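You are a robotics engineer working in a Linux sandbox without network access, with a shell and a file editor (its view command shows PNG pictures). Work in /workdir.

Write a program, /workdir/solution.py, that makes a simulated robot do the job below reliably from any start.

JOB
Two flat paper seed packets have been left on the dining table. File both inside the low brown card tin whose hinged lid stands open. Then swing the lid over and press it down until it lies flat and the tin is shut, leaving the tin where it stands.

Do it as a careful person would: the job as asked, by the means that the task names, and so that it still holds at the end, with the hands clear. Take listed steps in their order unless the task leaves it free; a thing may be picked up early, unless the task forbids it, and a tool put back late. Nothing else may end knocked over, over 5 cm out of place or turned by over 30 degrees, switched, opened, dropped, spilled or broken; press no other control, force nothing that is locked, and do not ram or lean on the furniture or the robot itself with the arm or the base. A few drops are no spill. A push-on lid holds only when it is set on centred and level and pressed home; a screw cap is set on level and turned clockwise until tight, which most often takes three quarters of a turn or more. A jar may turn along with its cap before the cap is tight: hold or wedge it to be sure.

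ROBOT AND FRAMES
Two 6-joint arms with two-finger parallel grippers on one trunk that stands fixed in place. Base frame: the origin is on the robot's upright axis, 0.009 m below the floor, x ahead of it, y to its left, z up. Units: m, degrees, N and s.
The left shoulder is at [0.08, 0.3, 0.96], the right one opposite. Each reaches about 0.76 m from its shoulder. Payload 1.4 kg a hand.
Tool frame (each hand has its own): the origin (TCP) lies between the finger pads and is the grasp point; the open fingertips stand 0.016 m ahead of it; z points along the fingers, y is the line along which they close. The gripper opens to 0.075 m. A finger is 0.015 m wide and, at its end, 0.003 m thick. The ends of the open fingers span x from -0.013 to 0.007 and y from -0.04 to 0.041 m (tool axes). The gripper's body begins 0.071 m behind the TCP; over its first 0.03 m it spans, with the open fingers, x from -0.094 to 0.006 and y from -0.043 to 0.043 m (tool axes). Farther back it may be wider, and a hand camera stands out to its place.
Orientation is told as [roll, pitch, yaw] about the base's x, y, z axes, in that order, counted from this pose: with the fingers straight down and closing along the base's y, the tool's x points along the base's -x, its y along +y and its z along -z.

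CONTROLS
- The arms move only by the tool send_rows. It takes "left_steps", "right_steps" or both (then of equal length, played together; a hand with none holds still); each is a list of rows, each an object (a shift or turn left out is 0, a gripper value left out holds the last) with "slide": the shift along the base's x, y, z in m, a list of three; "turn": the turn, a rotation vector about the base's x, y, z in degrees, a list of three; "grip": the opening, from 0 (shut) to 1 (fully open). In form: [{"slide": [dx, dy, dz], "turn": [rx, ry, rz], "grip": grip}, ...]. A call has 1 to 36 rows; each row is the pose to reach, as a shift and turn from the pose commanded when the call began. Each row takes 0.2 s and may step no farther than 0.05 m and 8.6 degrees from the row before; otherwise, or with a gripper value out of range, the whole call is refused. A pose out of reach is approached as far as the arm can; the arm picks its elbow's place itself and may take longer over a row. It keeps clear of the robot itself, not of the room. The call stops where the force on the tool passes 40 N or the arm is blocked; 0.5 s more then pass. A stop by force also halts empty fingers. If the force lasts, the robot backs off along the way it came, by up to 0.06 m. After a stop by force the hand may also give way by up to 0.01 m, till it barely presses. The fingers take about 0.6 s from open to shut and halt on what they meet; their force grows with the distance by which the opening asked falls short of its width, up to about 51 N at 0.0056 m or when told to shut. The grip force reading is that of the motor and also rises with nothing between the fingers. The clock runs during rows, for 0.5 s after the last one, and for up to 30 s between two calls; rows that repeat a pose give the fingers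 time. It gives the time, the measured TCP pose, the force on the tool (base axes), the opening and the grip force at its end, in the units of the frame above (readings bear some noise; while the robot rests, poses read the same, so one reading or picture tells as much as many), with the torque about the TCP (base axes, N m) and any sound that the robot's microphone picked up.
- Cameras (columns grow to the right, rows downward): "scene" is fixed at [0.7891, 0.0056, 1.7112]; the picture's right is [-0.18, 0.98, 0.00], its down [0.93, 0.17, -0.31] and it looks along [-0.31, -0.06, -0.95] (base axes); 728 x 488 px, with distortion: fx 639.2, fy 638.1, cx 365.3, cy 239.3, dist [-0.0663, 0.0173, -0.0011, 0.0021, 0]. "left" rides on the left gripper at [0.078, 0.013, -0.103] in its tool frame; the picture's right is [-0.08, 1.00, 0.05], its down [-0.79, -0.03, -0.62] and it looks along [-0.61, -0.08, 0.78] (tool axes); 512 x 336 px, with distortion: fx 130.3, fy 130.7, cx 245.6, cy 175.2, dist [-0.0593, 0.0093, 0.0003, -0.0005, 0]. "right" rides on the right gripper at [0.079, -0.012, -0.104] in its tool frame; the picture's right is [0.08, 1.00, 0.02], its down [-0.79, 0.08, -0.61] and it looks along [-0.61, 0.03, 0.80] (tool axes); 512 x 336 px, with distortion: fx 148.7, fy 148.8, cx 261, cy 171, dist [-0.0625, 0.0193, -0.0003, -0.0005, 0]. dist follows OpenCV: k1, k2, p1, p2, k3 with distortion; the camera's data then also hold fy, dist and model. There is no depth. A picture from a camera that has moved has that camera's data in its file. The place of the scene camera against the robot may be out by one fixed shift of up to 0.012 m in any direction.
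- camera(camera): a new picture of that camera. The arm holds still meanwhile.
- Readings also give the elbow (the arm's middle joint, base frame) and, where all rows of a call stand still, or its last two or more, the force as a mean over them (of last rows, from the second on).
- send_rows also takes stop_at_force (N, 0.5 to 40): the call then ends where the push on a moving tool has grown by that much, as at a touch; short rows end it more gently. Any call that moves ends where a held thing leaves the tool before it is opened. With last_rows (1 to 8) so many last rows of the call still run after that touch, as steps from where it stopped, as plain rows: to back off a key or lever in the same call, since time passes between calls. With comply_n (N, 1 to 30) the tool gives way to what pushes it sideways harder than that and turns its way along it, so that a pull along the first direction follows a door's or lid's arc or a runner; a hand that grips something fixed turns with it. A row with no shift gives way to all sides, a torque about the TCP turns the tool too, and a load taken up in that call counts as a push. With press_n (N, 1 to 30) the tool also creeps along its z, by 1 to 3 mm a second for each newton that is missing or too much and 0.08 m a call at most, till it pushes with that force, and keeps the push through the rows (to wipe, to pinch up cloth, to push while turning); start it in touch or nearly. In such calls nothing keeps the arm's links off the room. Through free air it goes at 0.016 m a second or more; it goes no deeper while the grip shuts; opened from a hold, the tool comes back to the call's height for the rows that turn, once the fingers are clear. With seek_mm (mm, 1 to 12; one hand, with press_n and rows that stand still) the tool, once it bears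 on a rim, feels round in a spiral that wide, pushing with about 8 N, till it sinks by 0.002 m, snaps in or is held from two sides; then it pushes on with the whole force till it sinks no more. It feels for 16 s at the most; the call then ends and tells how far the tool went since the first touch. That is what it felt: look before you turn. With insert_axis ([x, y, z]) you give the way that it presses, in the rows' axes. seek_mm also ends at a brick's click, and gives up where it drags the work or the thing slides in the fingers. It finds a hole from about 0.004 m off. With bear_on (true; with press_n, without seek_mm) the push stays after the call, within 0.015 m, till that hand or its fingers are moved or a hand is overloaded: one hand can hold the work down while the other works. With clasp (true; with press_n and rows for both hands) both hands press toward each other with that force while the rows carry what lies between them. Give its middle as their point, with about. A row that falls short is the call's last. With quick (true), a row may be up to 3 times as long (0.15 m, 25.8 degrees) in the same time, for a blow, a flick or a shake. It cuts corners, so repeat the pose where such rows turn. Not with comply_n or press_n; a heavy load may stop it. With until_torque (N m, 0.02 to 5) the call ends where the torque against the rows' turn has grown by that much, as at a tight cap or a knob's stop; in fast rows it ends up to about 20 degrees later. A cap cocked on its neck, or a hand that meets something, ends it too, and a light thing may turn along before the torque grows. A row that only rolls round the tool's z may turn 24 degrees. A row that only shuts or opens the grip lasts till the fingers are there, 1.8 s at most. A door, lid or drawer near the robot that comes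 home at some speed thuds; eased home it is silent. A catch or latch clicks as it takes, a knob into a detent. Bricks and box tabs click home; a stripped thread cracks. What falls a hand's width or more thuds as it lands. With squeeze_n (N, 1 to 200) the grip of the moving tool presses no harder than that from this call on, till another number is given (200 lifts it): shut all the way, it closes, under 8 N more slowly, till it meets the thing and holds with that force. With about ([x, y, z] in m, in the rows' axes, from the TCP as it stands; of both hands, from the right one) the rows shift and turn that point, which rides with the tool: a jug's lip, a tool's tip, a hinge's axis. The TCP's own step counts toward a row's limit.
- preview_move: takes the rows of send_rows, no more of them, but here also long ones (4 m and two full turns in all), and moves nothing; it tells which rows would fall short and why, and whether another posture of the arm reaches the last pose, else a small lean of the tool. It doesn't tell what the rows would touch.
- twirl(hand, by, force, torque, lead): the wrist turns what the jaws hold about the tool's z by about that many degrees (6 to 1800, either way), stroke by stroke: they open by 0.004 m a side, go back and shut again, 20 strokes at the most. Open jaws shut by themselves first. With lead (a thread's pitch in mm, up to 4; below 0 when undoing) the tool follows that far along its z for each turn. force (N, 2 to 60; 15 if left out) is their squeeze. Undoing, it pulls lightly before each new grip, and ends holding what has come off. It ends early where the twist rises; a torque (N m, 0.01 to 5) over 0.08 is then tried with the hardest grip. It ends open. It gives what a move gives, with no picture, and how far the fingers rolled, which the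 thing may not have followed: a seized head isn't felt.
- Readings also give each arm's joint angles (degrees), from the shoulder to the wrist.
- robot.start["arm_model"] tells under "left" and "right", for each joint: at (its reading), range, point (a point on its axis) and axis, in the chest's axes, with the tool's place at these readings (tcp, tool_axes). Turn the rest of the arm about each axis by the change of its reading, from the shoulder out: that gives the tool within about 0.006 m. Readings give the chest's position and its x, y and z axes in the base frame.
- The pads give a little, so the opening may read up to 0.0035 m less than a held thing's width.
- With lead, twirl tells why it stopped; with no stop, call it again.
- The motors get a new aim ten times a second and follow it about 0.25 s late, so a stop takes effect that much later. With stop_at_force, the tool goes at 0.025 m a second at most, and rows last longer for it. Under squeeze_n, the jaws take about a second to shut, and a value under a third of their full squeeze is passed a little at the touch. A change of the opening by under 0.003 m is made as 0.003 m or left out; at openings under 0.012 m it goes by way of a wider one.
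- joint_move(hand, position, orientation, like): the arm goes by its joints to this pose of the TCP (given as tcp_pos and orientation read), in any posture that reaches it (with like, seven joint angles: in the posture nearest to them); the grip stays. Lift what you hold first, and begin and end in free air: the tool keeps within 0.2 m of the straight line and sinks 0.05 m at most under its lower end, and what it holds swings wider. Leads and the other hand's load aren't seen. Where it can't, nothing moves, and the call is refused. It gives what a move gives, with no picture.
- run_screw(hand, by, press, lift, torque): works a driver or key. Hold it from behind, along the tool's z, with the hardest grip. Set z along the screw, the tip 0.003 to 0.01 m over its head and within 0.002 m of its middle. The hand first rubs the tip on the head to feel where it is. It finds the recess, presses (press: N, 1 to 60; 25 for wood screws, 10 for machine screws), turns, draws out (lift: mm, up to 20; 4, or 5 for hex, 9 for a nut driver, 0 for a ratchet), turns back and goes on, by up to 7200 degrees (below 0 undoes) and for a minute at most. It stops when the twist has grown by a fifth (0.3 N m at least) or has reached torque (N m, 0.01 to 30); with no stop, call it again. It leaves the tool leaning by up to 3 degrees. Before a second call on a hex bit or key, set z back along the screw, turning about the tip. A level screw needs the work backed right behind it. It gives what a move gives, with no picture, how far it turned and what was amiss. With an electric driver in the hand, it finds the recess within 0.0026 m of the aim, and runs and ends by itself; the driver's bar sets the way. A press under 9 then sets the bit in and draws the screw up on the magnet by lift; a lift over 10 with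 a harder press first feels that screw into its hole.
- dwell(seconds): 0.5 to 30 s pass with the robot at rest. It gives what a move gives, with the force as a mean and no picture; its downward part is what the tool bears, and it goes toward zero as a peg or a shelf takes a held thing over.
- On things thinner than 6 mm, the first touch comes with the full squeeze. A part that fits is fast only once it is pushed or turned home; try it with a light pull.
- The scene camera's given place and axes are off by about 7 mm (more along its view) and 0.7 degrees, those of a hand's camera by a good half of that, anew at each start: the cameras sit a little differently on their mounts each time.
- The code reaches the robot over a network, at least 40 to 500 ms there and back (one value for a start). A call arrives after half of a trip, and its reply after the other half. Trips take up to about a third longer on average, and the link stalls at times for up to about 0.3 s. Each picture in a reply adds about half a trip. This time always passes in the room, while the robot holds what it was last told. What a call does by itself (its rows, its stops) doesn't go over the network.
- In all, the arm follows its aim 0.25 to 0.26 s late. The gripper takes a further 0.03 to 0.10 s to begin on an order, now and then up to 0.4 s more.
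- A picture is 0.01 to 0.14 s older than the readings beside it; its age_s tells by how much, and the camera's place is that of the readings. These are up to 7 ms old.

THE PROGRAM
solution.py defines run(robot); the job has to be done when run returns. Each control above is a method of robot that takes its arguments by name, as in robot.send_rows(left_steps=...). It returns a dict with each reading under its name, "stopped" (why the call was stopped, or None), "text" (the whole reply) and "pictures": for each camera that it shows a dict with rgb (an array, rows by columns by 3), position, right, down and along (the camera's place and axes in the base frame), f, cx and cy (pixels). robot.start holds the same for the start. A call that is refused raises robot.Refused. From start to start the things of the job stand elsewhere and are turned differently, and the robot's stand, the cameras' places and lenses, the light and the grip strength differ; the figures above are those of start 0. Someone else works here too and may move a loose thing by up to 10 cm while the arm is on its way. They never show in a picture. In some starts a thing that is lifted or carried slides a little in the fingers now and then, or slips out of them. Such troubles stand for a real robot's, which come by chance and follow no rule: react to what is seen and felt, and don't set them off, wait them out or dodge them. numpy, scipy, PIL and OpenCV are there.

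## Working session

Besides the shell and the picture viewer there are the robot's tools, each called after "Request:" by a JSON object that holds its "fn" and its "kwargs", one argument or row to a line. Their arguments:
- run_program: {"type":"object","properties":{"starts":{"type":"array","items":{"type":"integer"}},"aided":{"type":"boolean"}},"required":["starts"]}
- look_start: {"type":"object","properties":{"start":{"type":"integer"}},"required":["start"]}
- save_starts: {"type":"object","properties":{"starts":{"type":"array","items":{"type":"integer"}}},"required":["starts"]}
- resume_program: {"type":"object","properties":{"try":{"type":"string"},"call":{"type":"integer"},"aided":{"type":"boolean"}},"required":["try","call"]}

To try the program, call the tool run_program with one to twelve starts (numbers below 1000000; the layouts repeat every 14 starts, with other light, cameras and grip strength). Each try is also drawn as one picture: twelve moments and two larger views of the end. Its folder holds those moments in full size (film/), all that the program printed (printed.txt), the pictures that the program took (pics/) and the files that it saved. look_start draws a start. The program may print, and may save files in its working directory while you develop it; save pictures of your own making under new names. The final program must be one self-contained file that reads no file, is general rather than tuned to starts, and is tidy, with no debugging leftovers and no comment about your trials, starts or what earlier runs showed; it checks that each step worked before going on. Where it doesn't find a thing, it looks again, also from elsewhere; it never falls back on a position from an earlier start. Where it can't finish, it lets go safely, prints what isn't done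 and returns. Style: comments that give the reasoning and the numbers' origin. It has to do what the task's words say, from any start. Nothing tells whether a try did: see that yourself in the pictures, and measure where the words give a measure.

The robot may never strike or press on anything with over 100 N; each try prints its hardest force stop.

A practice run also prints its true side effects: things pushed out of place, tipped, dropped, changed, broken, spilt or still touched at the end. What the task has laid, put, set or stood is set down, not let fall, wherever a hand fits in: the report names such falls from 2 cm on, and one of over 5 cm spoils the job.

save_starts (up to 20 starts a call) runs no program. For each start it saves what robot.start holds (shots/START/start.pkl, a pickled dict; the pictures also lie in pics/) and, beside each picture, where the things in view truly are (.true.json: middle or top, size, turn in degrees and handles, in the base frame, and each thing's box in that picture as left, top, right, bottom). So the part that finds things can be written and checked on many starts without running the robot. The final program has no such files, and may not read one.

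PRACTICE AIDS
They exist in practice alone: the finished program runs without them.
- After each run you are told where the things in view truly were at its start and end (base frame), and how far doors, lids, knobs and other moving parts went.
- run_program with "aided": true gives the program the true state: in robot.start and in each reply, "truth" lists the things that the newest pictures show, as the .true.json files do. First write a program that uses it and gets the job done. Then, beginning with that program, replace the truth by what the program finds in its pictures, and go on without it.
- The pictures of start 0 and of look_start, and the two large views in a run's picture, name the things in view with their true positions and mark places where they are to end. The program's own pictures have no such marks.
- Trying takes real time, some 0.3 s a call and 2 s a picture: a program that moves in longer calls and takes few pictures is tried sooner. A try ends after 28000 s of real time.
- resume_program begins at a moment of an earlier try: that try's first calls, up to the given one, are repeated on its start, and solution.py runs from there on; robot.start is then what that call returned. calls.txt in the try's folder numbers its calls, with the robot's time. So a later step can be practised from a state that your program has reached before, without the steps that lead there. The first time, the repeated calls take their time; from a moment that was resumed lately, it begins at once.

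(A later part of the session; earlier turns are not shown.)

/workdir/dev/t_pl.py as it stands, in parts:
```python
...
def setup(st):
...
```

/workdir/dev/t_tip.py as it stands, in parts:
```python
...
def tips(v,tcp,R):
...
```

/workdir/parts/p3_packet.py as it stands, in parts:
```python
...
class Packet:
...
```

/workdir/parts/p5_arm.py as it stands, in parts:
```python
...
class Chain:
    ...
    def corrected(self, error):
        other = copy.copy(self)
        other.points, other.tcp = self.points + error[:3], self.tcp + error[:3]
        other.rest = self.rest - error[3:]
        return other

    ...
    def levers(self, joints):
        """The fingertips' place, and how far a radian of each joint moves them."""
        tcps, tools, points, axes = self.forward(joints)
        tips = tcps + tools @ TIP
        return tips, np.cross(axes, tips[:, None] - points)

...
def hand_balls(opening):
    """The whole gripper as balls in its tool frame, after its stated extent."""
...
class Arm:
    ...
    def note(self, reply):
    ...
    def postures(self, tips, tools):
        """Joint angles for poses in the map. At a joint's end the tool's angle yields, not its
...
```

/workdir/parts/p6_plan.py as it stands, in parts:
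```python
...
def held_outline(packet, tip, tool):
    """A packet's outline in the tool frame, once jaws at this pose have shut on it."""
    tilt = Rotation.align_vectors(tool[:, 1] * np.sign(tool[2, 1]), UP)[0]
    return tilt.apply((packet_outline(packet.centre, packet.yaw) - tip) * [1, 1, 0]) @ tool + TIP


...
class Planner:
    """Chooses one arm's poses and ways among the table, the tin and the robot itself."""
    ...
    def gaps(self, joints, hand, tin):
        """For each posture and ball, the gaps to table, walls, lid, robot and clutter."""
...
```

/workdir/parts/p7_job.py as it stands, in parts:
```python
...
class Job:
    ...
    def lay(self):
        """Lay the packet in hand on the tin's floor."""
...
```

```bash
cd /workdir && cat parts/p6_plan.py
```

```text
# ---------------------------------------------------------------- planning

CLUTTER_HEIGHT = 0.07    # bowls, plates and racks
OVERHANG_INWARD = 0.013  # a packet's middle stays this far on the table, so that it cannot tip
PRESS_OFFSET = 0.012     # the sliding fingers bear this far behind the middle, over the table
LID_STANDOFF = 0.022     # from this far off its face the fingers go straight at the lid
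LID_NEARLY_DOWN = 20.0   # below this angle the lid is better pressed from above
# Two fingertips well within a packet's width can also turn it; round its end the jaws have
# 25 mm to spare on either side; in the tin they open no wider than lets the packet go.
SLIDE_OPENING, PINCH_OPENING, RELEASE_OPENING = 0.03, 0.055, 0.025
BARRED = 10.0  # the cost from which on a plan cannot be carried out; one lost margin costs 1


class Clutter:
    """Where the table bears other things than the tin and the packets."""

    def __init__(self, scene, edge, packets):
        self.grid = level_grid([0.55, 0, TABLE_Z + CLUTTER_HEIGHT / 2], 0.6, 0.005)
        colours, shown = scene.without((p.centre, 0.045) for p in packets).colours(self.grid)
        # China, cloth and metal are all much less yellow than the wood.
        other = shown & (coolness(colours - wood_colour(scene)) > 0.2)
        other &= edge.inward(self.grid) > 0.1
        self.distance = cv2.distanceTransform(1 - without_specks(other, 3), cv2.DIST_L2, 3) * 0.005

    def gap(self, points):
        cells = np.int32(np.clip((points - self.grid[0, 0]) / 0.005, 0, len(self.grid) - 1))
        # Seen aslant, a thing's top and foot lie up to 0.02 m from where the grid puts them.
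        return np.maximum(self.distance[cells[..., 0], cells[..., 1]] - 0.02,
                          points[..., 2] - TABLE_Z - CLUTTER_HEIGHT)


def shortfall(value, wanted):
    """A cost that is 0 from the wanted value up, and 1 where the value is down to 0."""
    return np.maximum(1 - value / wanted, 0) ** 2


def held_outline(packet, tip, tool):
    """A packet's outline in the tool frame, once jaws at this pose have shut on it."""
    tilt = Rotation.align_vectors(tool[:, 1] * np.sign(tool[2, 1]), UP)[0]
    return tilt.apply((packet_outline(packet.centre, packet.yaw) - tip) * [1, 1, 0]) @ tool + TIP


@dataclass
class Plan:
    cost: float
    arm: Arm
    tips: np.ndarray
    tools: np.ndarray
    values: np.ndarray  # what the poses were made from


class Planner:
    """Chooses one arm's poses and ways among the table, the tin and the robot itself."""

    def __init__(self, arm, other, edge, tin, clutter, packets):
        self.arm, self.chain = arm, arm.chain
        self.other = other.bulk(np.array([[-0.01, 0, -0.07, 0.12]]))  # its whole hand as one ball
        self.edge, self.tin, self.clutter, self.packets = edge, tin, clutter, packets

    def packet_gap(self, packet, centres):
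        """The least gap to the other packet if this one lay at these places."""
        gaps = [norm(centres - p.centre, axis=-1) - PACKET_LENGTH
                for p in self.packets if p is not packet]
        return np.min([np.ones(centres.shape[:-1]), *gaps], axis=0)

    def gaps(self, joints, hand, tin):
        """For each posture and ball, the gaps to table, walls, lid, robot and clutter."""
        points, radii = self.chain.balls(joints.reshape(-1, 6), hand)
        centres, sizes = zip(*self.other)
        other = (cdist(points.reshape(-1, 3), centres) - sizes).min(axis=1)
        points = points.reshape(joints.shape[:-1] + (-1, 3))
        height = points[..., 2] - TABLE_Z
        table = box_gap(np.stack([self.edge.inward(points), height], axis=-1), [0, -1], [2, 0])
        walls = np.hypot(tin.outside(points) + 0.002, np.maximum(height - tin.height, 0)) - 0.002
        lid = box_gap((points - tin.hinge) @ tin.lid_axes,
                      [-tin.width - 0.012, -tin.length / 2, -0.003], [0, tin.length / 2, 0.003])
        # The arms' mounting plate, the column and mast, and the unseen room at either side.
        own = points - self.arm.error[:3]
        robot = np.min([box_gap(own, [-0.08, -0.43, 0.82], [0.16, 0.43, 0.865]),
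                        np.hypot(own[..., 0], own[..., 1]) - 0.07, 0.65 - np.abs(own[..., 1]),
                        other.reshape(height.shape)], axis=0)
        return np.array([table, walls, lid, robot - 0.005, self.clutter.gap(points)]) - radii

    def route(self, goal, hand):
        """Stations that lead to a posture: by one more posture where the direct way is tight."""
        start = self.arm.joints
        # A swing cuts corners, so it keeps 0.04 m off, though no farther than at its ends.
        wanted = self.gaps(np.array([start, goal]), hand, self.tin).min(axis=1).clip(max=0.045)
        detours = RANDOM.normal(0, [25, 40, 40, 30, 25, 25], (400, 6))
        vias = np.clip((start + goal) / 2 + np.linspace(0, 1, 400)[:, None] * detours,
                       self.chain.low + 3, self.chain.high - 3)
        share = np.linspace(0, 1, 16)[:, None, None]
        ways = np.vstack([start + share * (vias - start), goal + share * (vias - goal)])
        lack = (wanted[:, None, None] - self.gaps(ways, hand, self.tin)).max(axis=(0, 1, 3))
        best = np.argmin(norm(vias - start, axis=1) + norm(vias - goal, axis=1)
                         + 2e4 * np.maximum(lack, 0.005))  # 1 mm is worth a detour of 20 degrees
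        if lack[best] > 0.008: say("  route lacks", lack[best])  #D
        if lack[best] > 0.018:
            raise Setback("there is no clear way for the arm")
        return [vias[best], goal]

    def choose(self, design, ranges, hand, tin=None, wanted=(0.015, 0.02, 0.025, 0.025, 0.01)):
        """Search for the best series of poses. `design` turns columns of values from `ranges`
        into tips, tool axes and a cost; gaps under `wanted` and joints near an end add to it."""
        def rate(values):
            tips, tools, costs = design(*values.T[..., None])
            tools = np.broadcast_to(tools, tips.shape + (3,))
            joints = self.chain.solve(tips.reshape(-1, 3), tools.reshape(-1, 3, 3))
            joints = joints.reshape(len(values), -1, 6)
            slack = self.chain.slack(joints).min(axis=1)
            costs = costs.ravel() + shortfall(slack, 12) + 3 * BARRED * (slack < 3)
            if slack.max() >= 3:
                gaps = self.gaps(joints[slack >= 3], hand, tin or self.tin).min(axis=(2, 3)).T
                self.dbg = gaps[0] * 1000, slack[0]  #D
                # The clutter's height is only a guess, so it alone bars nothing.
                costs[slack >= 3] += (np.minimum(shortfall(gaps, wanted), [5, 5, 5, 5, 1]).sum(1)
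                                      + BARRED * (gaps[:, :4].min(axis=1) < 0.002))
            return costs, tips, tools

        low, high = np.array(ranges, float).T
        values = RANDOM.uniform(low, high, (2000 * len(low), len(low)))
        costs = np.hstack([rate(part)[0] for part in np.split(values, len(low))])
        for _ in range(6 * len(low)):
            # Differential evolution: steps between near neighbours follow the narrow valleys.
            values, costs = (a[np.argsort(costs)[:120]] for a in (values, costs))
            near = np.argsort(cdist(values / (high - low), values / (high - low)), axis=1)[:, :30]
            a, b = values[RANDOM.permuted(near, axis=1)[:, :2].T]
            trials = np.clip(values + 0.6 * (values[near.min(axis=1)] - values + a - b), low, high)
            rated = rate(trials)[0]
            values = np.where((rated < costs)[:, None], trials, values)
            costs = np.minimum(rated, costs)
        best = values[costs.argmin()]
        self.dbg = None  #D
        (cost,), (tips,), (tools,) = rate(best[None])
        _p = Plan(cost, self.arm, tips, tools, best); _p.dbg = self.dbg; return _p  #D
        return Plan(cost, self.arm, tips, tools, best)

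    def sight(self, target):
        """A pose well clear of everything, from which the hand's camera looks down on a place."""
        ray = np.array([-0.37, 0, 0.93])  # in the picture, and in front of the fingers

        def design(yaw, pitch, spin, distance):
            tools = tool_axes(yaw, pitch, spin)
            eye = target - distance[..., None] * (tools @ ray)
            here, there = ((p - self.tin.hinge) @ self.tin.lid_axes[:, 2] for p in (eye, target))
            cost = 2 * (1 + (tools @ ray)[..., 2]) + 0.5 * (here * there < 0)  # lid in between
            return eye + tools @ (TIP - CAMERA), tools, cost

        return self.choose(design, [(-180, 180), (20, 90), (-180, 180), (0.22, 0.32)],
                           hand_balls(FULL_OPENING), wanted=(0.06, 0.07, 0.08, 0.025, 0.03))

    def slide(self, packet, along):
        """Over the packet, onto it, by a bent way to the edge, and out over the edge.
        On the way the packet is turned end-on to the edge."""
        edge, share = self.edge, np.r_[0, np.linspace(0, 1, 7), 1]
        short, goal = edge.point(along, np.array([0.045, OVERHANG_INWARD])) + PACKET_THICK * UP
        if norm(packet.centre - goal) < 0.035 and abs(wrap(edge.yaw - packet.yaw, 180)) < 30:
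            short = edge.point(along, max(edge.inward(packet.centre), 0.025)) + PACKET_THICK * UP

        def design(yaw, first_pitch, last_pitch, flip, sense, dx, dy, late):
            bend = np.stack([dx, dy, 0 * dx], axis=-1) * (1 - np.abs(2 * share - 1))[:, None]
            centres = packet.centre + share[:, None] * (short - packet.centre) + bend
            centres[:, -1] = goal
            turned = (edge.yaw - packet.yaw) % 180 - 180 * (sense > 0)
            to_turn = turned * (1 - share ** np.exp(late))
            tips = centres + PRESS_OFFSET * heading(edge.yaw - to_turn)
            tips[:, 0] += 0.06 * UP
            pitch = first_pitch + share * (last_pitch - first_pitch)
            outline = packet_outline(centres, edge.yaw - to_turn)[:, 2:]
            cost = (norm(np.diff(centres, axis=1), axis=2).sum(axis=1)
                    + 0.4 * (((90 - pitch) / 45) ** 2).mean(axis=1)
                    + (0.4 * (turned / 180) ** 2 + 0.01 * late ** 2)[:, 0]
                    + shortfall(self.tin.outside(outline).min(axis=(1, 2)), 0.02)
                    + shortfall(self.clutter.gap(outline).min(axis=2) + 0.04, 0.05).mean(axis=1)
                    + shortfall(self.packet_gap(packet, centres[:, 2:]).min(axis=1), 0.03)
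                    + shortfall(edge.inward(centres[:, 2:-1]).min(axis=1), 0.03))
            return tips, tool_axes(yaw + turned - to_turn, pitch, 180 * (flip > 0)), cost

        hand = hand_balls(FULL_OPENING)  # its fingertips are meant to touch, so they are left out
        return self.choose(design, [(-180, 180), (40, 90), (60, 100), (-2, 1), (-1, 1),
                                    (-0.12, 0.12), (-0.12, 0.12), (-1, 1)],
                           hand[hand[:, 2] < -0.02], wanted=(0.015, 0.03, 0.035, 0.025, 0.01))

    def pinch(self, packet, side):
        """Over the table, over and then beside the jutting end, round it, and up with it.
        `side` tells which finger is the upper one; the place along the edge is free."""
        edge, now = self.edge, self.edge.along(packet.centre)
        outer = OVERHANG_INWARD + 0.003 - PACKET_LENGTH / 2  # a slide may end a little short
        low = np.array([outer, -PACKET_WIDTH / 2, -0.004])   # and the end may droop
        high = np.array([1, PACKET_WIDTH / 2, PACKET_THICK])
        closing = np.vstack([finger_balls(w, -side) for w in np.linspace(0, PINCH_OPENING, 4)])
        gaping = np.vstack([finger_balls(PINCH_OPENING, s) for s in (-1, 1)])
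        pads = np.array([[0.002, 0, 0.01], [-0.002, 0, -0.003]])

        def design(along, yaw, pitch, roll, hover):
            # In the edge's axes: x leads onto the table, from the packet's middle line.
            tools = tool_axes(yaw, pitch, side * (90 + roll))
            # Steep jaws go in lower, or the rising lower pad would shove the packet aside.
            level = np.interp(pitch, (10, 33), (0.008, -0.003))
            grasp = 0.004 * heading(yaw) + level[..., None] * UP

            def placed(points):
                return grasp + (points[:, :3] - TIP) @ tools[:, 0].swapaxes(1, 2)

            # They go as near as lets the lower finger close 0.006 m clear of the table.
            x, _, z = np.moveaxis(placed(closing), -1, 0)
            chord = (closing[:, 3] + 0.006) ** 2 - np.maximum(z, 0) ** 2
            grasp[:, 0, 0] -= np.where(chord > 0, x + np.sqrt(np.abs(chord)), -1).max(axis=1)
            beside = grasp - 0.045 * heading(yaw) - [0.008, 0, 0]
            tips = np.hstack([grasp + hover[..., None] * heading(0) + 0.1 * UP,
                              beside + 0.065 * UP, beside, grasp, grasp + [0.015, 0, 0.04]])
            to_packet = (box_gap(placed(gaping), low, high) - gaping[:, 3]).min(axis=1)
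            normal = tools[:, 0, :, 1] / tools[:, 0, 2:, 1]
            bites = placed(pads) - normal[:, None] * placed(pads)[..., 2:]
            hold = -box_gap(bites[..., :2], low[:2], high[:2]).max(axis=1)
            # Tilted jaws tilt the packet; its far end would dig this deep into the table.
            dig = np.maximum(0.06 * normal[:, 0] + PACKET_WIDTH / 2 * np.abs(normal[:, 1]), 0)
            lane = edge.point(now + np.linspace(0.2, 1, 5) * (along - now), 0.045)
            cost = (shortfall(to_packet, 0.006) + 2 * shortfall(hold, 0.01)
                    + (dig / 0.06) ** 2 + (normal[:, :2] ** 2).sum(axis=1)
                    + 3 * shortfall(self.tin.outside(lane).min(axis=1), 0.09)
                    + 3 * shortfall(self.packet_gap(packet, lane[:, -1]), 0.03)
                    + (((along - now) / 0.3) ** 2 + 0.5 * shortfall(hover, 0.1))[:, 0])
            frame = turn([0, 0, edge.yaw])
            return edge.point(along) + tips @ frame.T, frame @ tools, cost

        hand = hand_balls(PINCH_OPENING)
        plan = self.choose(design, [(edge.ends[0] + 0.04, edge.ends[1] - 0.04), (-95, 95), (8, 50),
                                    (-25, 25), (0.03, 0.1)], hand[hand[:, 2] < -0.02])
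        plan.own = plan.cost  #D
        if plan.cost < BARRED:  # how the packet sits in the hand decides how well it can be laid
            ready = Packet(edge.point(plan.values[0], OVERHANG_INWARD), edge.yaw)
            plan.cost += self.lay(held_outline(ready, plan.tips[3], plan.tools[3])).cost
            plan.laydbg = self.dbg  #D
        return plan

    def lay(self, outline):
        """Over the tin, into it, down onto its floor, back off the packet, and up.

        The walls keep the jaws steep, and the limp packet sags toward their lower side. So the
        last stretch runs square to the jaws: the floor then straightens the packet, where a
        plain descent would curl it."""
        tin = self.tin
        face = np.cross(outline[5] - outline[0], outline[2] - outline[0])

        def design(yaw, pitch, spin, x, y):
            tools = tool_axes(yaw, pitch, spin)
            normal = tools @ face / norm(face)
            points = (outline - TIP) @ tools[:, 0].swapaxes(1, 2)
            lowest = points[..., 2:].min(axis=1, keepdims=True)
            rise = points[..., 2:] - lowest
            lying = points - rise * normal / (1.001 + normal[..., 2:])  # once it has tipped flat
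            down = (tin.point(np.stack([x, y, 0.001 - lowest[..., 0]], axis=-1))
                    - lying.mean(axis=1, keepdims=True) * [1, 1, 0])
            near, back = down + 0.025 * normal + 0.012 * UP, down - 0.035 * tools[..., 2]
            tips = np.hstack([near + (tin.height + 0.02) * UP, near, down, back, back + 0.06 * UP])
            cost = ((rise.mean(axis=1) / 0.04) ** 2 + 3 * (normal[..., 2] - 0.45) ** 2
                    + shortfall(-tin.outside(down + lying).max(axis=1, keepdims=True), 0.018)
                    + shortfall(-tin.outside(near + points).max(axis=1, keepdims=True), 0.018)
                    + 0.05 * (y / 0.03) ** 2)
            return tips, tools, cost

        return self.choose(design, [(-180, 180), (35, 90), (-180, 180), (-0.02, 0.02),
                                    (-0.04, 0.04)],
                           hand_balls(RELEASE_OPENING), wanted=(0.008, 0.015, 0.02, 0.025, 0.01))

    def swing_lid(self):
        """Behind the lid with shut fingers, and round with it till it is nearly down. The
        farther from the hinge they push, the less force there is to shift the light tin."""
        share = np.r_[0, 0, np.linspace(0, 1, 5)]
        tin = replace(self.tin, lid=self.tin.lid + share * (LID_NEARLY_DOWN - self.tin.lid))

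        def design(yaw, pitch, spin, radius, y, steeper):
            tools = tool_axes(yaw, pitch + share * steeper, spin)
            tips = tin.lid_point(np.stack([-radius, y, LID_STANDOFF + 0 * y], axis=-1))
            tips[:, :2] += np.array([[0.05], [0.025]]) * (0.4 * UP - tools[:, :2, :, 2])
            return tips, tools, 3 * (tin.width - radius) + np.abs(y) + 0.05 * (steeper / 30) ** 2

        side = tin.length / 2 - 0.022
        return self.choose(design, [(-180, 180), (0, 90), (-180, 180), (0.06, tin.width - 0.018),
                                    (-side, side), (0, 30)],
                           hand_balls(0), tin, (0.02, 0.02, LID_STANDOFF - 0.006, 0.025, 0.01))

    def press_lid(self):
        """Over the lid, and on it just behind the catch."""
        tin = replace(self.tin, lid=0.0)
        spot = tin.lid_point([0.015 - tin.width, 0, 0.003])

        def design(yaw, pitch, spin):
            tools = tool_axes(yaw, pitch, spin)
            # The soft wrist bends least where the push passes close by its axes.
            levers = self.chain.levers(self.chain.solve(spot, tools[:, 0]))[1][:, 3:, 2]
            tips = np.tile(spot + np.array([[0.08], [0.02]]) * UP, (len(tools), 1, 1))
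            return tips, tools, ((levers / 0.15) ** 2).sum(axis=1)

        plan = self.choose(design, [(-180, 180), (35, 90), (-180, 180)],
                           hand_balls(0), tin, (0.02, 0.015, 0.015, 0.025, 0.01))
        plan.tips[1] = spot
        return plan
```

```bash
cd /workdir && cat parts/p7_job.py dev/hook.py
```

```text
# ---------------------------------------------------------------- the job

PACKETS = 2
ROUNDS = 20  # five do the job; the rest are for setbacks
PARKED = np.array([0.0, 5.0, 88.0, 84.0, 90.0, 0.0])  # drawn up and back, out of the picture
HOLD = 8  # N: ample for a few grams, and kind to the seed


class Job:
    def __init__(self, robot):
        self.link = Link(robot)
        self.table = TableMap(View(robot.start["pictures"]["scene"]))
        self.arms = [Arm(self.link, robot.start, side, self.table) for side in ("left", "right")]
        self.edge = self.tin = self.clutter = None
        self.scenes = []          # the scene camera's picture at each survey
        self.packets = []         # those outside the tin
        self.filed = 0
        self.unconfirmed = False  # a packet has left the hand at the tin, but was not yet seen in it
        self.load = None          # the plan by which the packet in hand was taken, and its outline
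        self.presses = 0

    def planner(self, arm):
        other, = (a for a in self.arms if a is not arm)
        return Planner(arm, other, self.edge, self.tin, self.clutter, self.packets)

    def plan(self, step, *details):
        """The better arm's plan for a step."""
        return min((step(self.planner(arm), *details) for arm in self.arms), key=lambda p: p.cost)

    def approach(self, plan):
        """Go to a plan's first pose and return the hand camera's view from there."""
        arm = plan.arm
        say("plan", arm.side, "cost %.2f" % plan.cost, plan.values, plan.dbg and (plan.dbg[0].clip(max=99).astype(int), int(plan.dbg[1])))  #D
        if plan.cost >= BARRED:
            raise Setback("neither arm has clear poses for the next step")
        hand = hand_balls(arm.opening)
        if self.load:
            hand = np.vstack([hand, np.insert(self.load[1], 3, 0.01, axis=1)])
        arm.swing(self.planner(arm).route(arm.postures(plan.tips[:1], plan.tools[:1])[0], hand))
        return arm.look()

    def park(self, arm):
        if np.abs(arm.joints - PARKED).max() > 3:
            if self.clutter:
                arm.swing(self.planner(arm).route(PARKED, hand_balls(arm.opening)))
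            else:  # before the first survey the hands stand high, and this way only lifts them
                arm.swing([PARKED])
        if arm.opening < FULL_OPENING - 0.002:
            arm.grip(FULL_OPENING)

    def calibrate(self, arm):
        """A hand that has not yet found the map, or seen its own fingertips against a light
        ground, looks down at one place of the table after another."""
        for share in RANDOM.permutation([0.25, 0.5, 0.75]):
            if not (arm.located and all(arm.fingertip_rays)):
                along = np.interp(share, (0, 1), self.edge.ends)
                plan = self.planner(arm).sight(self.edge.point(along, 0.12))
                if plan.cost < 1:
                    self.approach(plan)

    # ------------------------------------------------------------ taking stock

    def seek(self, name, finder):
        """What the finder makes of the scene camera's picture, else of either hand's."""
        found = finder(self.scenes[-1])
        for arm in self.arms:
            found = found or finder(arm.look())
        if not found:
            raise Setback(f"the {name} is not to be seen")
        return found

    def loose_packets(self, view, found):
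        """Those that lie on the table and outside the tin, each with its tracker."""
        return [replace(p, tracker=Tracker(view, p)) for p in found
                if self.edge.inward(p.centre) > 0 and self.tin.outside(p.centre) > 0]

    def search_by_hand(self):
        """Look down where the tin or a parked hand may hide a packet from the scene camera."""
        round_tin = self.tin.point(0.19 * heading(np.array([0, 180, 60, -60, 120, -120])))
        at_sides = self.edge.point(np.array(self.edge.ends), 0.1)
        for spot in np.vstack([round_tin, at_sides]) + PACKET_THICK * UP:
            plan = self.plan(Planner.sight, spot)
            if plan.cost < 1:
                view = self.approach(plan)
                self.park(plan.arm)
                if packets := self.loose_packets(view, find_packets(view, spot, 0.2)):
                    return packets
        return []

    def survey(self):
        """Take stock with the arms out of the way."""
        for arm in self.arms:
            self.park(arm)
        arms = [ball for arm in self.arms for ball in arm.bulk(hand_balls(arm.opening))]
        scene = self.link.view("scene").without(arms)
        self.scenes.append(scene)
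        self.table.add(scene)
        self.edge = self.edge or self.seek("table's edge", lambda view: find_edge(view, self.table))
        self.tin = self.seek("tin", lambda view: find_tin(view, self.edge, self.tin))
        self.packets = self.loose_packets(scene, find_packets(scene, WORKPLACE, WORK_REACH))
        for stray in self.loose_packets(scene, find_strays(self.scenes, self.tin)):
            if (self.filed + len(self.packets) < PACKETS
                    and all(norm(stray.centre - p.centre) > 0.04 for p in self.packets)):
                self.packets.append(stray)
        self.clutter = Clutter(scene, self.edge, self.packets)
        if self.unconfirmed and contents_changed(scene, self.scenes[-2], self.tin):
            self.filed, self.unconfirmed = self.filed + 1, False
        if not self.packets and self.filed < PACKETS:
            self.packets = self.search_by_hand()
            # One that was let go at the tin and lies nowhere round it is in it, behind a wall.
            self.filed, self.unconfirmed = self.filed + self.unconfirmed, False
        self.filed = max(0, min(self.filed, PACKETS - len(self.packets)))
        self.unconfirmed &= self.filed + len(self.packets) < PACKETS
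        say("survey", self.edge if len(self.scenes) == 1 else "", "filed", self.filed, self.unconfirmed, self.packets)  #D

    def check_tin(self):
        if tin_has_moved(self.link.view("scene"), self.scenes[-1], self.tin):
            raise Setback("the tin is no longer where it was")

    # ------------------------------------------------------------ the packets

    def slide(self, plan, packet, along):
        """Slide a packet under two fingertips until one end juts over the table's edge."""
        arm, tips, tools, edge, tracker = plan.arm, plan.tips, plan.tools, self.edge, packet.tracker
        spot = tips[1] - packet.centre
        packet = tracker.find(self.approach(plan), packet, 0.025)
        for height, opening in ((0.025, FULL_OPENING), (0.008, SLIDE_OPENING)):
            arm.move(packet.centre + spot + height * UP, tools[1], opening=opening)
            packet = tracker.find(arm.look(), packet, 0.008)
        # The pads grip paper far better than the table does, so some 2 N are enough.
        push, sink = -1.5 * UP, -PACKET_THICK / 2 * UP
        goal = aim = edge.point(along, OVERHANG_INWARD) + PACKET_THICK * UP
        try:
            arm.move(packet.centre + spot + sink, tools[1], step=0.003, push=push)
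            arm.move(tips[2:-1] + sink, tools[2:-1], step=0.008, push=push)
            packet = Packet(tips[-2] - PRESS_OFFSET * heading(edge.yaw),
                            packet.yaw + bearing(tools[-1][:, 1]) - bearing(tools[1][:, 1]))
            for tries_left in range(4, -1, -1):
                packet = tracker.find(arm.look(), packet, 0.025)
                state("drag", arm)  #D
                square = wrap(edge.yaw - packet.yaw, 180)
                if not tries_left or (-0.003 < edge.inward(packet.centre) - OVERHANG_INWARD < 0.005
                                      and norm(packet.centre - goal) < 0.012 and abs(square) < 12):
                    break
                spot = turn([0, 0, square]) @ (arm.tip - packet.centre) * [1, 1, 0]
                if norm(spot - (PRESS_OFFSET + 0.004) * heading(edge.yaw)) > 0.018:
                    raise Setback("the packet is slipping from under the fingers")
                spun = bearing(arm.tool[:, 1]) + square - bearing(tools[-1][:, 1])
                arm.move(aim + spot + sink, turn([0, 0, spun]) @ tools[-1], step=0.005, push=push)
                # Friction holds the soft wrist back by some mm, so each new try aims farther.
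                aim = aim + 0.002 * (goal - packet.centre) / norm(goal - packet.centre)
                packet = Packet(goal, packet.yaw + square)
        finally:
            arm.move(arm.tip, push=push)  # a strained arm would flick the packet as it lifts
            arm.move(arm.tip + 0.05 * UP, step=0.008)
        arm.grip(FULL_OPENING)
        packet = tracker.find(arm.look(), packet, 0.015)
        if (edge.inward(packet.centre) > OVERHANG_INWARD + 0.008
                or norm(packet.centre - goal) > 0.025):
            raise Setback("the packet did not come to its place at the edge")
        return packet

    def pinch(self, plan, packet):
        """Take the jutting end by its faces and lift the packet in over the table."""
        arm, tool, edge = plan.arm, plan.tools[0], self.edge
        self.approach(plan)
        tips = plan.tips + (edge.along(packet.centre) - plan.values[0]) * heading(edge.yaw + 90)
        arm.move(tips[1], tool, opening=PINCH_OPENING)
        packet.tracker.find(arm.look(), packet, 0.015)
        try:
            arm.move(tips[2], tool, step=0.01)
            arm.move(tips[3], tool, step=0.008)
            arm.grip(0, HOLD)
            state("gripped", arm, 1)  #D
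            if not arm.holds_packet:
                raise Setback("the jaws missed the packet")
        except Setback:
            arm.grip(PINCH_OPENING)
            arm.move(tips[[2, 1]], tool, step=0.008)
            raise
        self.load = plan, held_outline(packet, arm.tip, arm.tool)
        arm.move(tips[[4, 0]], tool, step=0.012)
        state("lifted", arm, 1, self.load[1])  #D

    def pick(self, packet):
        """Take a packet at that place of the edge which suits sliding, pinching and laying best."""
        pinches = [self.planner(arm).pinch(packet, side) for arm in self.arms for side in (1, -1)]
        options = []
        for pinch in sorted(pinches, key=lambda p: p.cost):
            if all(pinch.cost < cost for cost, _, _ in options):
                slide = self.plan(Planner.slide, packet, pinch.values[0])
                options.append((pinch.cost + slide.cost, slide, pinch))
        _, slide, pinch = min(options, key=lambda option: option[0])
        packet = self.slide(slide, packet, pinch.values[0])
        if slide.arm is not pinch.arm:
            self.park(slide.arm)
        self.calibrate(pinch.arm)
        self.pinch(pinch, packet)

    def check_hold(self, arm):
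        if not arm.holds_packet:
            raise Setback("the packet has slipped out of the jaws")

    def lay(self):
        """Lay the packet in hand on the tin's floor."""
        pinch, outline = self.load
        self.check_hold(pinch.arm)
        plan = self.planner(pinch.arm).lay(outline)
        arm, tips, tool = plan.arm, plan.tips, plan.tools[0]
        self.approach(plan)
        state("over", arm, 0, outline)  #D
        self.check_hold(arm)
        self.check_tin()
        try:
            arm.move(tips[:2], tool, step=0.01)
            arm.look()
            arm.move(tips[2], tool, step=0.005)
            state("down", arm, 1, outline)  #D
            arm.grip(RELEASE_OPENING)
            self.load, self.unconfirmed = None, True
            arm.move(tips[3], tool, step=0.005)
        finally:
            arm.move(arm.tip + max(tips[4, 2] - arm.tip[2], 0) * UP, step=0.012)
        state("out", arm, 1)  #D
        arm.grip(0, HOLD)
        state("empty", arm)  #D
        if arm.holds_packet:
            self.load, self.unconfirmed = (pinch, outline), False
            raise Setback("the packet came out again on the lower finger")

    def unload(self):
        """After a setback: note where the packet slipped out, or set it down on the table."""
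        if not self.load:
            return
        pinch, arm = self.load[0], self.load[0].arm
        arm.grip(0, HOLD)
        if arm.holds_packet:
            self.approach(pinch)
            gaps = self.planner(arm).gaps(arm.joints[None], hand_balls(RELEASE_OPENING), self.tin)
            arm.move(arm.tip - max(gaps[:2].min() - 0.01, 0) * UP, step=0.008)
            arm.grip(RELEASE_OPENING)
            self.load = None
            arm.move(arm.tip - 0.03 * arm.tool[:, 2] + 0.01 * UP, step=0.008)
        else:
            self.load, self.unconfirmed = None, self.tin.outside(arm.tip) < PACKET_LENGTH

    # ------------------------------------------------------------ the lid

    def approach_lid(self, step):
        plan = self.plan(step)
        self.calibrate(plan.arm)
        plan.arm.grip(0)
        self.approach(plan)
        self.check_tin()
        return plan.arm, plan.tips, plan.tools

    def swing_lid(self):
        """Push the lid over with the shut fingers, which keep to one spot of it."""
        arm, tips, tools = self.approach_lid(Planner.swing_lid)
        spot = (tips[2] - self.tin.hinge) @ self.tin.lid_axes * [1, 1, 0] + 0.004 * UP
        arc = replace(self.tin, lid=np.linspace(self.tin.lid, LID_NEARLY_DOWN, len(tools) - 2))
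        arm.move(tips[:3], tools[:3], step=0.01)
        arm.move(arc.lid_point(spot), tools[2:], step=0.008)
        self.tin.lid = LID_NEARLY_DOWN
        arm.move(tips[-1] + 0.03 * UP, tools[-1])
        state("swung", arm, 1)  #D

    def press_lid(self):
        """Press the lid's free edge, harder step by step, until the catch clicks."""
        if self.presses == 3:
            raise DeadEnd("the lid's catch does not click")
        arm, (above, spot), (tool, _) = self.approach_lid(Planner.press_lid)
        arm.move(spot + 0.05 * UP, tool)
        arm.look()
        self.presses += 1
        try:
            arm.move(spot, tool, step=0.005)
            for force in (4, 8, 12, 16, 21, 26, 32):  # a catch takes up to about 25 N
                arm.move(spot, tool, push=-force * UP)
                state(f"press {force}", arm)  #D
                if self.link.clicked:
                    break
            arm.move(spot, tool, push=-UP)  # a wrist that is still bent would drag the tin
        finally:
            arm.move(above, tool, step=0.01)

    # ------------------------------------------------------------ the whole

    def advance(self):
        """Take stock and do the next thing; True once nothing is left."""
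        self.unload()
        self.survey()
        if self.packets:
            if self.tin.lid < 45:
                raise DeadEnd("the lid is down while a packet lies outside")
            # The one nearer the edge goes first, or it could be in the other's way.
            self.pick(min(self.packets, key=lambda p: self.edge.inward(p.centre)))
            self.lay()
        elif self.filed < PACKETS:
            raise DeadEnd("a packet is nowhere to be seen")
        elif self.tin.lid > LID_NEARLY_DOWN + 8:  # the picture tells the angle to some degrees
            self.swing_lid()
        elif not self.link.clicked:
            self.press_lid()
        else:
            return True
        return False

    def give_up(self, why):
        for step in (self.unload, *(partial(self.park, arm) for arm in self.arms)):
            with suppress(Setback):
                step()
        print(f"Not done, as {why}: {self.filed} of {PACKETS} packets are filed,"
              " and the lid is not latched.")


def run(robot):
    job = Job(robot)
    watch(job)  #D
    for _ in range(ROUNDS):
        try:
            if job.advance():
                print("Both packets are filed and the lid has clicked shut.")
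                return
        except DeadEnd as why:
            job.give_up(why)
            return
        except Setback as trouble:
            print(f"Trying again: {trouble}.")
            say("SETBACK", trouble)  #D
    job.give_up("there were too many setbacks")


import pickle, builtins, dataclasses
_OUT=open('out.txt','w');_S=_J=None
def _f(x):
    if isinstance(x,Packet): return 'P'+_f([x.centre[0],x.centre[1],int(x.yaw),'%.2f'%x.score])
    if dataclasses.is_dataclass(x): return type(x).__name__[0]+_f(astuple(x))
    if isinstance(x,(list,tuple,np.ndarray)): return '['+' '.join(map(_f,x))+']'
    if isinstance(x,(float,np.floating)): return '%.3f'%x if abs(x)<1 else '%.1f'%x
    return str(x)
def say(*a): builtins.print(len(_S.log)-1,*map(_f,a),file=_OUT,flush=True)
def watch(j):
    global _J;_J=j
def _mm(x): return [int(round(v*1000)) for v in x]
def state(tag,a,pic=0,outline=None):
    T=_S.T
    if pic and T: _S.camera(camera=a.side)
    o=a.reply;E=_J.edge;out=[tag,'tip',_mm([E.inward(a.tip),E.along(a.tip),a.tip[2]-TABLE_Z]),'w%.1f'%(a.opening*1000),o[a.side+'_gripper_force'],'F',[round(f) for f in o[a.side+'_force']],o.get('heard','')]
    if T and 'recipes tin' in T:
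        z0=T['recipes tin']['foot_top_z'][0]
        if 'lid' in tag or 'press' in tag or 'swung' in tag: out+=['lid',T['recipes tin lid']['now'],T['recipes tin']['centre'],T['recipes tin']['tilt']]
        else:
            P=min((T[n] for n in T if 'packet' in n),key=lambda p:norm(p['centre']-a.read_tcp))
            out+=['rel',_mm((P['centre']-a.read_tcp)@a.read_tool),'z',_mm([P['centre'][2]-z0]+[c[2]-z0 for c in P.get('corners',[])])]
            if outline is not None: out+=['exp',_mm(outline.mean(0)),_mm((a.tip+(outline[[0,2,5,7]]-TIP)@a.tool.T)[:,2]-TABLE_Z)]
    say(*out)
class Spy:
    def __init__(s,r): s.r=r;s.start=r.start;s.Refused=r.Refused;s.log=[('start',{},r.start)];s.T={};s._t(r.start)
    def _t(s,o):
        for x in o.get('truth',[]): s.T[x['name']]=x
    def __getattr__(s,n):
        def f(**k):
            o=getattr(s.r,n)(**k);s.log.append((n,k,o));s._t(o)
            if o.get('heard'): say('HEARD',o['heard'])
            return o
        return f
_run=run
def run(robot):
    global _S;_S=Spy(robot)
    try: _run(_S)
    finally: pickle.dump(_S.log,open('log.pkl','wb'))
```

```bash
cd /workdir && head -70 runs/016_start22/out.txt | cut -c1-220; echo; grep -n "route lacks\|SETBACK" runs/016_*/out.txt | grep -v start22
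```

```text
0   look left [133 138 2.0] True [3.0 -5.6 1.4] [6.9 -8.9 1.2] [-0.102 0.103 0.018 0.846 1.9 3.9]
0   look right [96 97 2.4] False [11.5 -8.9 6.1] [13.4 -12.4 5.6] [0.034 0.050 -0.091 0.548 -2.1 -4.1]
3   tin 0.95 T[0.538 -0.115 -107.1 0.165 104.0]
3 survey E[-0.579 0.316 [-0.368 0.288]] filed 0 False [P[0.347 -0.255 281 0.78] P[0.524 0.092 0 0.77]]
3 plan right cost 0.21 [-31.5 88.6 63.4 -0.221 -0.246 -0.009 -0.021 0.097] [[41 67 32 41 99] 27]
5   look right [97 100 2.5] True [-2.6 0.411 -5.2] [9.9 -11.4 -0.070] [0.038 -0.140 -0.029 0.394 -1.9 -3.8]
5   track P[0.347 -0.255 281 0.89] 0.034
7   track P[0.347 -0.255 281 0.91] 0.034
9   track P[0.347 -0.255 281 0.90] 0.034
12   look right [38 38 1.7] True [-1.4 -5.0 -0.318] [11.0 -13.8 -0.138] [0.141 -0.174 0.086 0.765 -1.5 -4.1]
12   track P[0.353 -0.233 351 0.70] 0.040
12 drag tip [53 -226 3] w29.4 0.000 F [-3 -1 6]  rel [17 4 9] z [3 2 2 3 2]
14   look right [26 26 0.700] True [0.353 0.110 -0.437] [11.9 -14.6 -0.665] [0.179 -0.187 0.094 0.810 -1.8 -4.1]
14   track P[0.329 -0.221 365 0.60] 0.016
14 drag tip [27 -211 3] w29.5 0.000 F [2 0 -1]  rel [17 3 11] z [2 2 -1 0 3]
18   track P[0.327 -0.219 364 0.73] 0.013
19 plan left cost 2.09 [-0.213 -93.7 29.3 -11.4 0.085] [[11 27 23 18 99] 10]
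22   look left FAILED None
24   look left [29 29 2.4] True [3.8 4.3 -7.3] [10.8 -7.2 -4.9] [-0.193 -0.390 0.049 2.3 2.1 3.8]
24   track P[0.330 -0.216 358 0.71] 0.016
28 gripped tip [-6 -223 0] w2.2 9.6 F [0 0 1]  rel [33 -11 5] z [5 13 14 -1 2]
30 lifted tip [79 -218 97] w2.1 6.6 F [-2 2 -2]  rel [21 -32 12] z [82 66 113 88 79] exp [25 0 9] [89 116 80 106]
30 plan left cost 1.21 [-67.9 38.1 52.9 -0.000 0.001] [[30 18 18 99 25] 18]
30   route lacks 0.025
30 SETBACK there is no clear way for the arm
31 plan left cost 2.09 [-0.213 -93.7 29.3 -11.4 0.085] [[11 27 23 18 99] 10]
33   look left FAILED None
40   tin 0.95 T[0.538 -0.115 -107.0 0.165 104.3]
40 survey  filed 0 False [P[0.524 0.092 0 0.77] P[0.373 -0.180 25 0.74]]
40 plan right cost 0.28 [100.9 63.2 68.2 0.888 0.028 -0.004 -0.011 -0.110] [[13 48 25 64 99] 11]
42   track P[0.373 -0.180 25 0.89] 0.059
44   track P[0.373 -0.180 25 0.90] 0.059
46   track P[0.373 -0.180 25 0.90] 0.059
49   track P[0.365 -0.205 3 0.82] 0.051
49 drag tip [64 -204 9] w30.0 0.100 F [3 2 -1]  rel [7 -18 17] z [3 1 3 4 2]
51   track P[0.343 -0.216 -6 0.76] 0.029
51 drag tip [38 -215 8] w30.0 0.100 F [3 0 0]  rel [8 -14 18] z [2 2 3 2 1]
53   track P[0.342 -0.215 -4 0.78] 0.028
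53 drag tip [34 -213 9] w29.9 0.100 F [-1 3 5]  rel [9 -11 18] z [2 2 3 2 1]
55   track P[0.339 -0.215 -7 0.79] 0.025
55 drag tip [30 -214 8] w29.9 0.100 F [-1 1 7]  rel [9 -8 18] z [2 3 2 2 1]
57   track P[0.334 -0.216 -5 0.76] 0.020
57 drag tip [25 -211 8] w30.2 1.0 F [-1 1 6]  rel [7 -7 17] z [2 2 2 2 2]
61   track P[0.333 -0.215 -5 0.78] 0.019
62 plan left cost 2.09 [-0.212 -93.9 30.2 -11.5 0.087] [[11 28 24 19 99] 10]
65   look left FAILED None
67   look left [29 29 0.500] True [-0.165 0.001 -0.298] [10.5 -7.3 -5.0] [-0.198 -0.366 0.045 2.3 2.1 3.5]
67   track P[0.335 -0.214 -6 0.70] 0.021
71 gripped tip [-6 -216 -4] w1.8 11.0 F [0 2 2]  rel [35 -6 6] z [5 13 -4 2 14]
73 lifted tip [80 -215 95] w1.9 11.4 F [0 0 -2]  rel [25 -33 12] z [79 111 89 69 60] exp [30 0 12] [89 114 72 97]
73 plan left cost 1.21 [-75.6 35.0 46.8 -0.000 -0.001] [[41 23 26 99 21] 18]
73   route lacks 0.035
73 SETBACK there is no clear way for the arm
74 plan left cost 2.09 [-0.212 -93.9 30.2 -11.5 0.087] [[11 28 24 19 99] 10]
76   look left FAILED None
83   tin 0.95 T[0.538 -0.115 -107.0 0.165 104.4]
83 survey  filed 0 False [P[0.524 0.093 -1 0.77] P[0.369 -0.084 157 0.00]]
83 plan right cost 0.21 [-80.0 74.8 75.8 0.898 -0.494 -0.020 0.014 0.498] [[26 38 31 48 99] 24]
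85   look right [126 129 2.8] True [2.9 -3.9 -2.8] [10.8 -5.0 -0.193] [-0.748 0.245 0.424 0.318 -1.1 -4.2]
85   track P[0.368 -0.084 157 0.82] 0.053
87   track P[0.368 -0.084 157 0.80] 0.053
89   track P[0.368 -0.085 157 0.67] 0.053
92   track P[0.363 -0.178 204 0.56] 0.049
92 drag tip [61 -181 6] w30.2 0.100 F [1 4 0]  rel [-5 7 18] z [3 2 4 8 4]
94   track P[0.340 -0.184 184 0.58] 0.026
94 drag tip [38 -196 7] w30.0 0.000 F [1 0 4]  rel [-7 7 16] z [3 2 3 10 5]
96 SETBACK the packet is slipping from under the fingers
100   tin 0.95 T[0.538 -0.115 -107.0 0.165 104.4]
100 survey  filed 0 False [P[0.524 0.093 -1 0.76] P[0.354 -0.185 180 0.00]]
100 plan right cost 0.07 [-44.0 89.9 82.1 0.317 0.018 -0.001 0.010 -0.001] [[34 48 33 38 99] 17]

runs/016_start14/out.txt:17:21   route lacks 0.008
runs/016_start14/out.txt:48:78   route lacks 0.011
runs/016_start17/out.txt:14:16 SETBACK the packet is slipping from under the fingers
runs/016_start19/out.txt:8:7 SETBACK the packet is no longer where it was
runs/016_start19/out.txt:47:70   route lacks 0.009
runs/016_start23/out.txt:14:16 SETBACK the packet is slipping from under the fingers
runs/016_start23/out.txt:45:66 SETBACK the packet is no longer where it was
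runs/016_start23/out.txt:71:108   route lacks 0.010
runs/016_start25/out.txt:9:7 SETBACK the packet is no longer where it was
runs/016_start27/out.txt:20:30   route lacks 0.010
```

```bash
cd /workdir && cat dev/ld.py dev/t_pl.py dev/t_pl2.py dev/pics.py dev/zoom.py dev/ed.py; ls runs/016_start22 runs/016_start22/film
```

```text
import sys,pickle,json,glob,time,types
sys.path.insert(0,'/workdir/dev')
from mont import mont
_m=types.ModuleType('sol');sys.modules['sol']=_m
_m.say=_m.state=_m.watch=lambda *a:None
for _f in sorted(glob.glob('/workdir/parts/p*.py')): exec(compile(open(_f).read(),_f,'exec'),_m.__dict__)
from sol import *
import sol
np.set_printoptions(precision=3,suppress=True,linewidth=200)
def shot(st):
    d=pickle.load(open(f'/workdir/shots/{st}/start.pkl','rb'))
    return d,{x['name']:x for x in json.load(open(f'/workdir/shots/{st}/pics/000_scene.true.json'))['things']}
def bgr(lg): return np.clip(np.exp(lg)-8,0,255).astype(np.uint8)[...,::-1].copy()
PK=('packet of broad bean seed','packet of runner seed')
from ld import *
def setup(st):
    d,T=shot(st);v=View(d['pictures']['scene']);M=TableMap(v);e=find_edge(v,M)
    t=find_tin(v,e)
    A=[Arm(None,d,s,M) for s in ('left','right')]
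    P=find_packets(v,WORKPLACE,0.36)[:2]
    C=Clutter(v.without([b for a in A for b in a.bulk(hand_balls(0.075))]),e,P)
    for a in A: a.joints=PARKED
    return v,e,t,A,P,C
from t_pl import *
def g(d): return '-' if d is None else ','.join('%d'%min(x,99) for x in (*d[0],d[1]))
def do(st):
    v,e,t,A,P,C=setup(st);t0=time.time();o=['== %d edge %.0f %.2f tin %.2f %.2f %.0f'%(st,e.yaw,e.distance,t.x,t.y,t.yaw)]
    PL=[Planner(a,o_,e,t,C,P) for a,o_ in (A,A[::-1])]
    for p in P:
        r=[]
        for q in PL:
            for s in (1,-1):
                pl=q.pinch(p,s);x=pl.values;r.append((pl.cost,'%s%+d %.2f+%.2f @%.2f %s h%d (%s) lay(%s)'%(q.arm.side[0],s,pl.own,pl.cost-pl.own,x[0],x[1:4].astype(int),x[4]*1000,g(pl.dbg),g(getattr(pl,'laydbg',None))),x[0]))
        r.sort();k=r[0];sl=min((q.slide(p,k[2]) for q in PL),key=lambda p:p.cost)
        o.append(' %.2f '%e.along(p.centre)+k[1]+' sl%.2f(%s) next %.1f'%(sl.cost,g(sl.dbg),r[1][0]))
    for f in (Planner.swing_lid,Planner.press_lid):
        pl=min((f(q) for q in PL),key=lambda p:p.cost);o[0]+=' | %.2f (%s)'%(pl.cost,g(pl.dbg))
    return '\n'.join(o)+' t%d'%(time.time()-t0)
from multiprocessing import Pool
with Pool(2) as p:
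    for o in p.imap(do,map(int,sys.argv[1:])): print(o,flush=True)
from ld import *
# pics.py COLS run:idx,idx ; scene pictures are cropped round the last moved tool
ims=[]
for a in sys.argv[2:]:
    r,idx=a.split(':');L=pickle.load(open(glob.glob(f'/workdir/runs/{r}')[0]+'/log.pkl','rb'))
    for i in map(int,idx.split(',')):
        while L[i][0]!='camera': i-=1
        s=L[i][1]['camera'];v=View(L[i][2]['pictures'][s]);im=bgr(v.log);j=i
        while L[j][0]!='send_rows': j-=1
        if s=='scene':
            side='left' if 'left_steps' in L[j][1] else 'right';p=np.array(L[j][2][side+'_tcp_pos'])
            if p[2]<1: im=cv2.getRectSubPix(im,(192,126),tuple(v.project(p)))
        im=cv2.resize(im,(450,296),interpolation=cv2.INTER_CUBIC);cv2.putText(im,f'{i} {s}',(4,16),0,0.55,(255,0,0),2);ims.append(im)
mont(ims,'/workdir/pics/z.png',int(sys.argv[1]),450)
from ld import *
# zoom.py COLS run:idx,... hand pictures, cropped round the fingertips
ims=[]
for a in sys.argv[2:]:
    r,idx=a.split(':');L=pickle.load(open(glob.glob(f'/workdir/runs/{r}')[0]+'/log.pkl','rb'))
    for i in map(int,idx.split(',')):
        while L[i][0]!='camera': i-=1
        s=L[i][1]['camera'];v=View(L[i][2]['pictures'][s]);im=cv2.getRectSubPix(bgr(v.log),(150,130),(255,150))
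        im=cv2.resize(im,(300,260),interpolation=cv2.INTER_CUBIC);cv2.putText(im,f'{r[4:]} {i}',(4,16),0,0.5,(255,0,0),2);ims.append(im)
mont(ims,'/workdir/pics/z.png',int(sys.argv[1]),300)
def sub(p,*pairs):
    p='/workdir/parts/'+[f for f in __import__('os').listdir('/workdir/parts') if f.startswith(p)][0];s=open(p).read()
    for a,b in zip(pairs[::2],pairs[1::2]):
        assert s.count(a)==1,(p,a,s.count(a));s=s.replace(a,b)
    open(p,'w').write(s)
runs/016_start22:
calls.txt
film
film.png
log.pkl
out.txt
pics
printed.txt
solution.py

runs/016_start22/film:
00_0s.png
01_62s.png
02_109s.png
03_197s.png
04_270s.png
05_396s.png
06_504s.png
07_675s.png
08_752s.png
09_840s.png
10_943s.png
11_1089s.png
```

```bash
cd /workdir && cat dev/t_sv.py; cat > dev/t_rt.py <<'E'
from t_pl import *
L=pickle.load(open('/workdir/runs/016_start22/log.pkl','rb'))
v,e,t,A,P,C=setup(22)
a=A[0];a.note(L[30][2]);a.error=np.r_[np.array([10.8,-7.2,-4.9])/1000,-0.193,-0.390,0.049,2.3,2.1,3.8];a.chain=a.motors.corrected(a.error)
q=Planner(a,A[1],e,t,C,P)
b=copy.copy(a);b.note(L[28][2])
out=held_outline(Packet(np.array([0.33,-0.216,0.755]),358),b.tip,b.tool)
pl=q.lay(out);print(pl.cost,pl.values)
goal=a.postures(pl.tips[:1],pl.tools[:1])[0];start=a.joints
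print(start,goal)
hand=np.vstack([hand_balls(a.opening),np.insert(out,3,0.01,axis=1)])
W=q.gaps(np.array([start,goal]),hand,t).min(axis=1).clip(max=0.045)
G=q.gaps(np.linspace(start,goal,21),hand,t)
lack=W[:,None]-G
print(lack.max(axis=2).T*1000);print(lack.argmax(axis=2).T[10],len(hand)+7)
print(G.min(axis=2).T*1000)
print(a.chain.levers(np.linspace(start,goal,11))[0])
E
cd dev && python t_rt.py
```

```text
from ld import *
# replay the surveys of a run
ims=[]
for r in sys.argv[1:]:
    L=pickle.load(open(f'/workdir/runs/{r}/log.pkl','rb'));M=TableMap(View(L[0][2]['pictures']['scene']));S=[];e=t=None
    A=[Arm(None,L[0][2],s,M) for s in ('left','right')]
    for i,(n,k,o) in enumerate(L[:170]):
        if n=='send_rows': [a.note(o) for a in A]
        if n=='camera' and k['camera']=='scene' and all(np.abs(a.joints-PARKED).max()<4 for a in A):
            v=View(o['pictures']['scene']).without([b for a in A for b in a.bulk(hand_balls(a.opening))]);S.append(v);M.add(v);e=e or find_edge(v,M);t=find_tin(v,e,t)
            st=find_strays(S,t)
            if st: print(r,i,[(p.centre[:2],round(p.yaw)) for p in st])
    im=bgr(S[0].log);im[S[0].clear==0]//=2;ims.append(im)
mont(ims,'/workdir/pics/z.png',3,400)Traceback (most recent call last):
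  File "/workdir/dev/t_rt.py", line 4, in <module>
    a=A[0];a.note(L[30][2]);a.error=np.r_[np.array([10.8,-7.2,-4.9])/1000,-0.193,-0.390,0.049,2.3,2.1,3.8];a.chain=a.motors.corrected(a.error)
           ~~~~~~^^^^^^^^^^
  File "/workdir/parts/p5_arm.py", line 158, in note
    angles = reply[self.side + "_orientation"]
             ~~~~~^^^^^^^^^^^^^^^^^^^^^^^^^^^^
KeyError: 'left_orientation'
```

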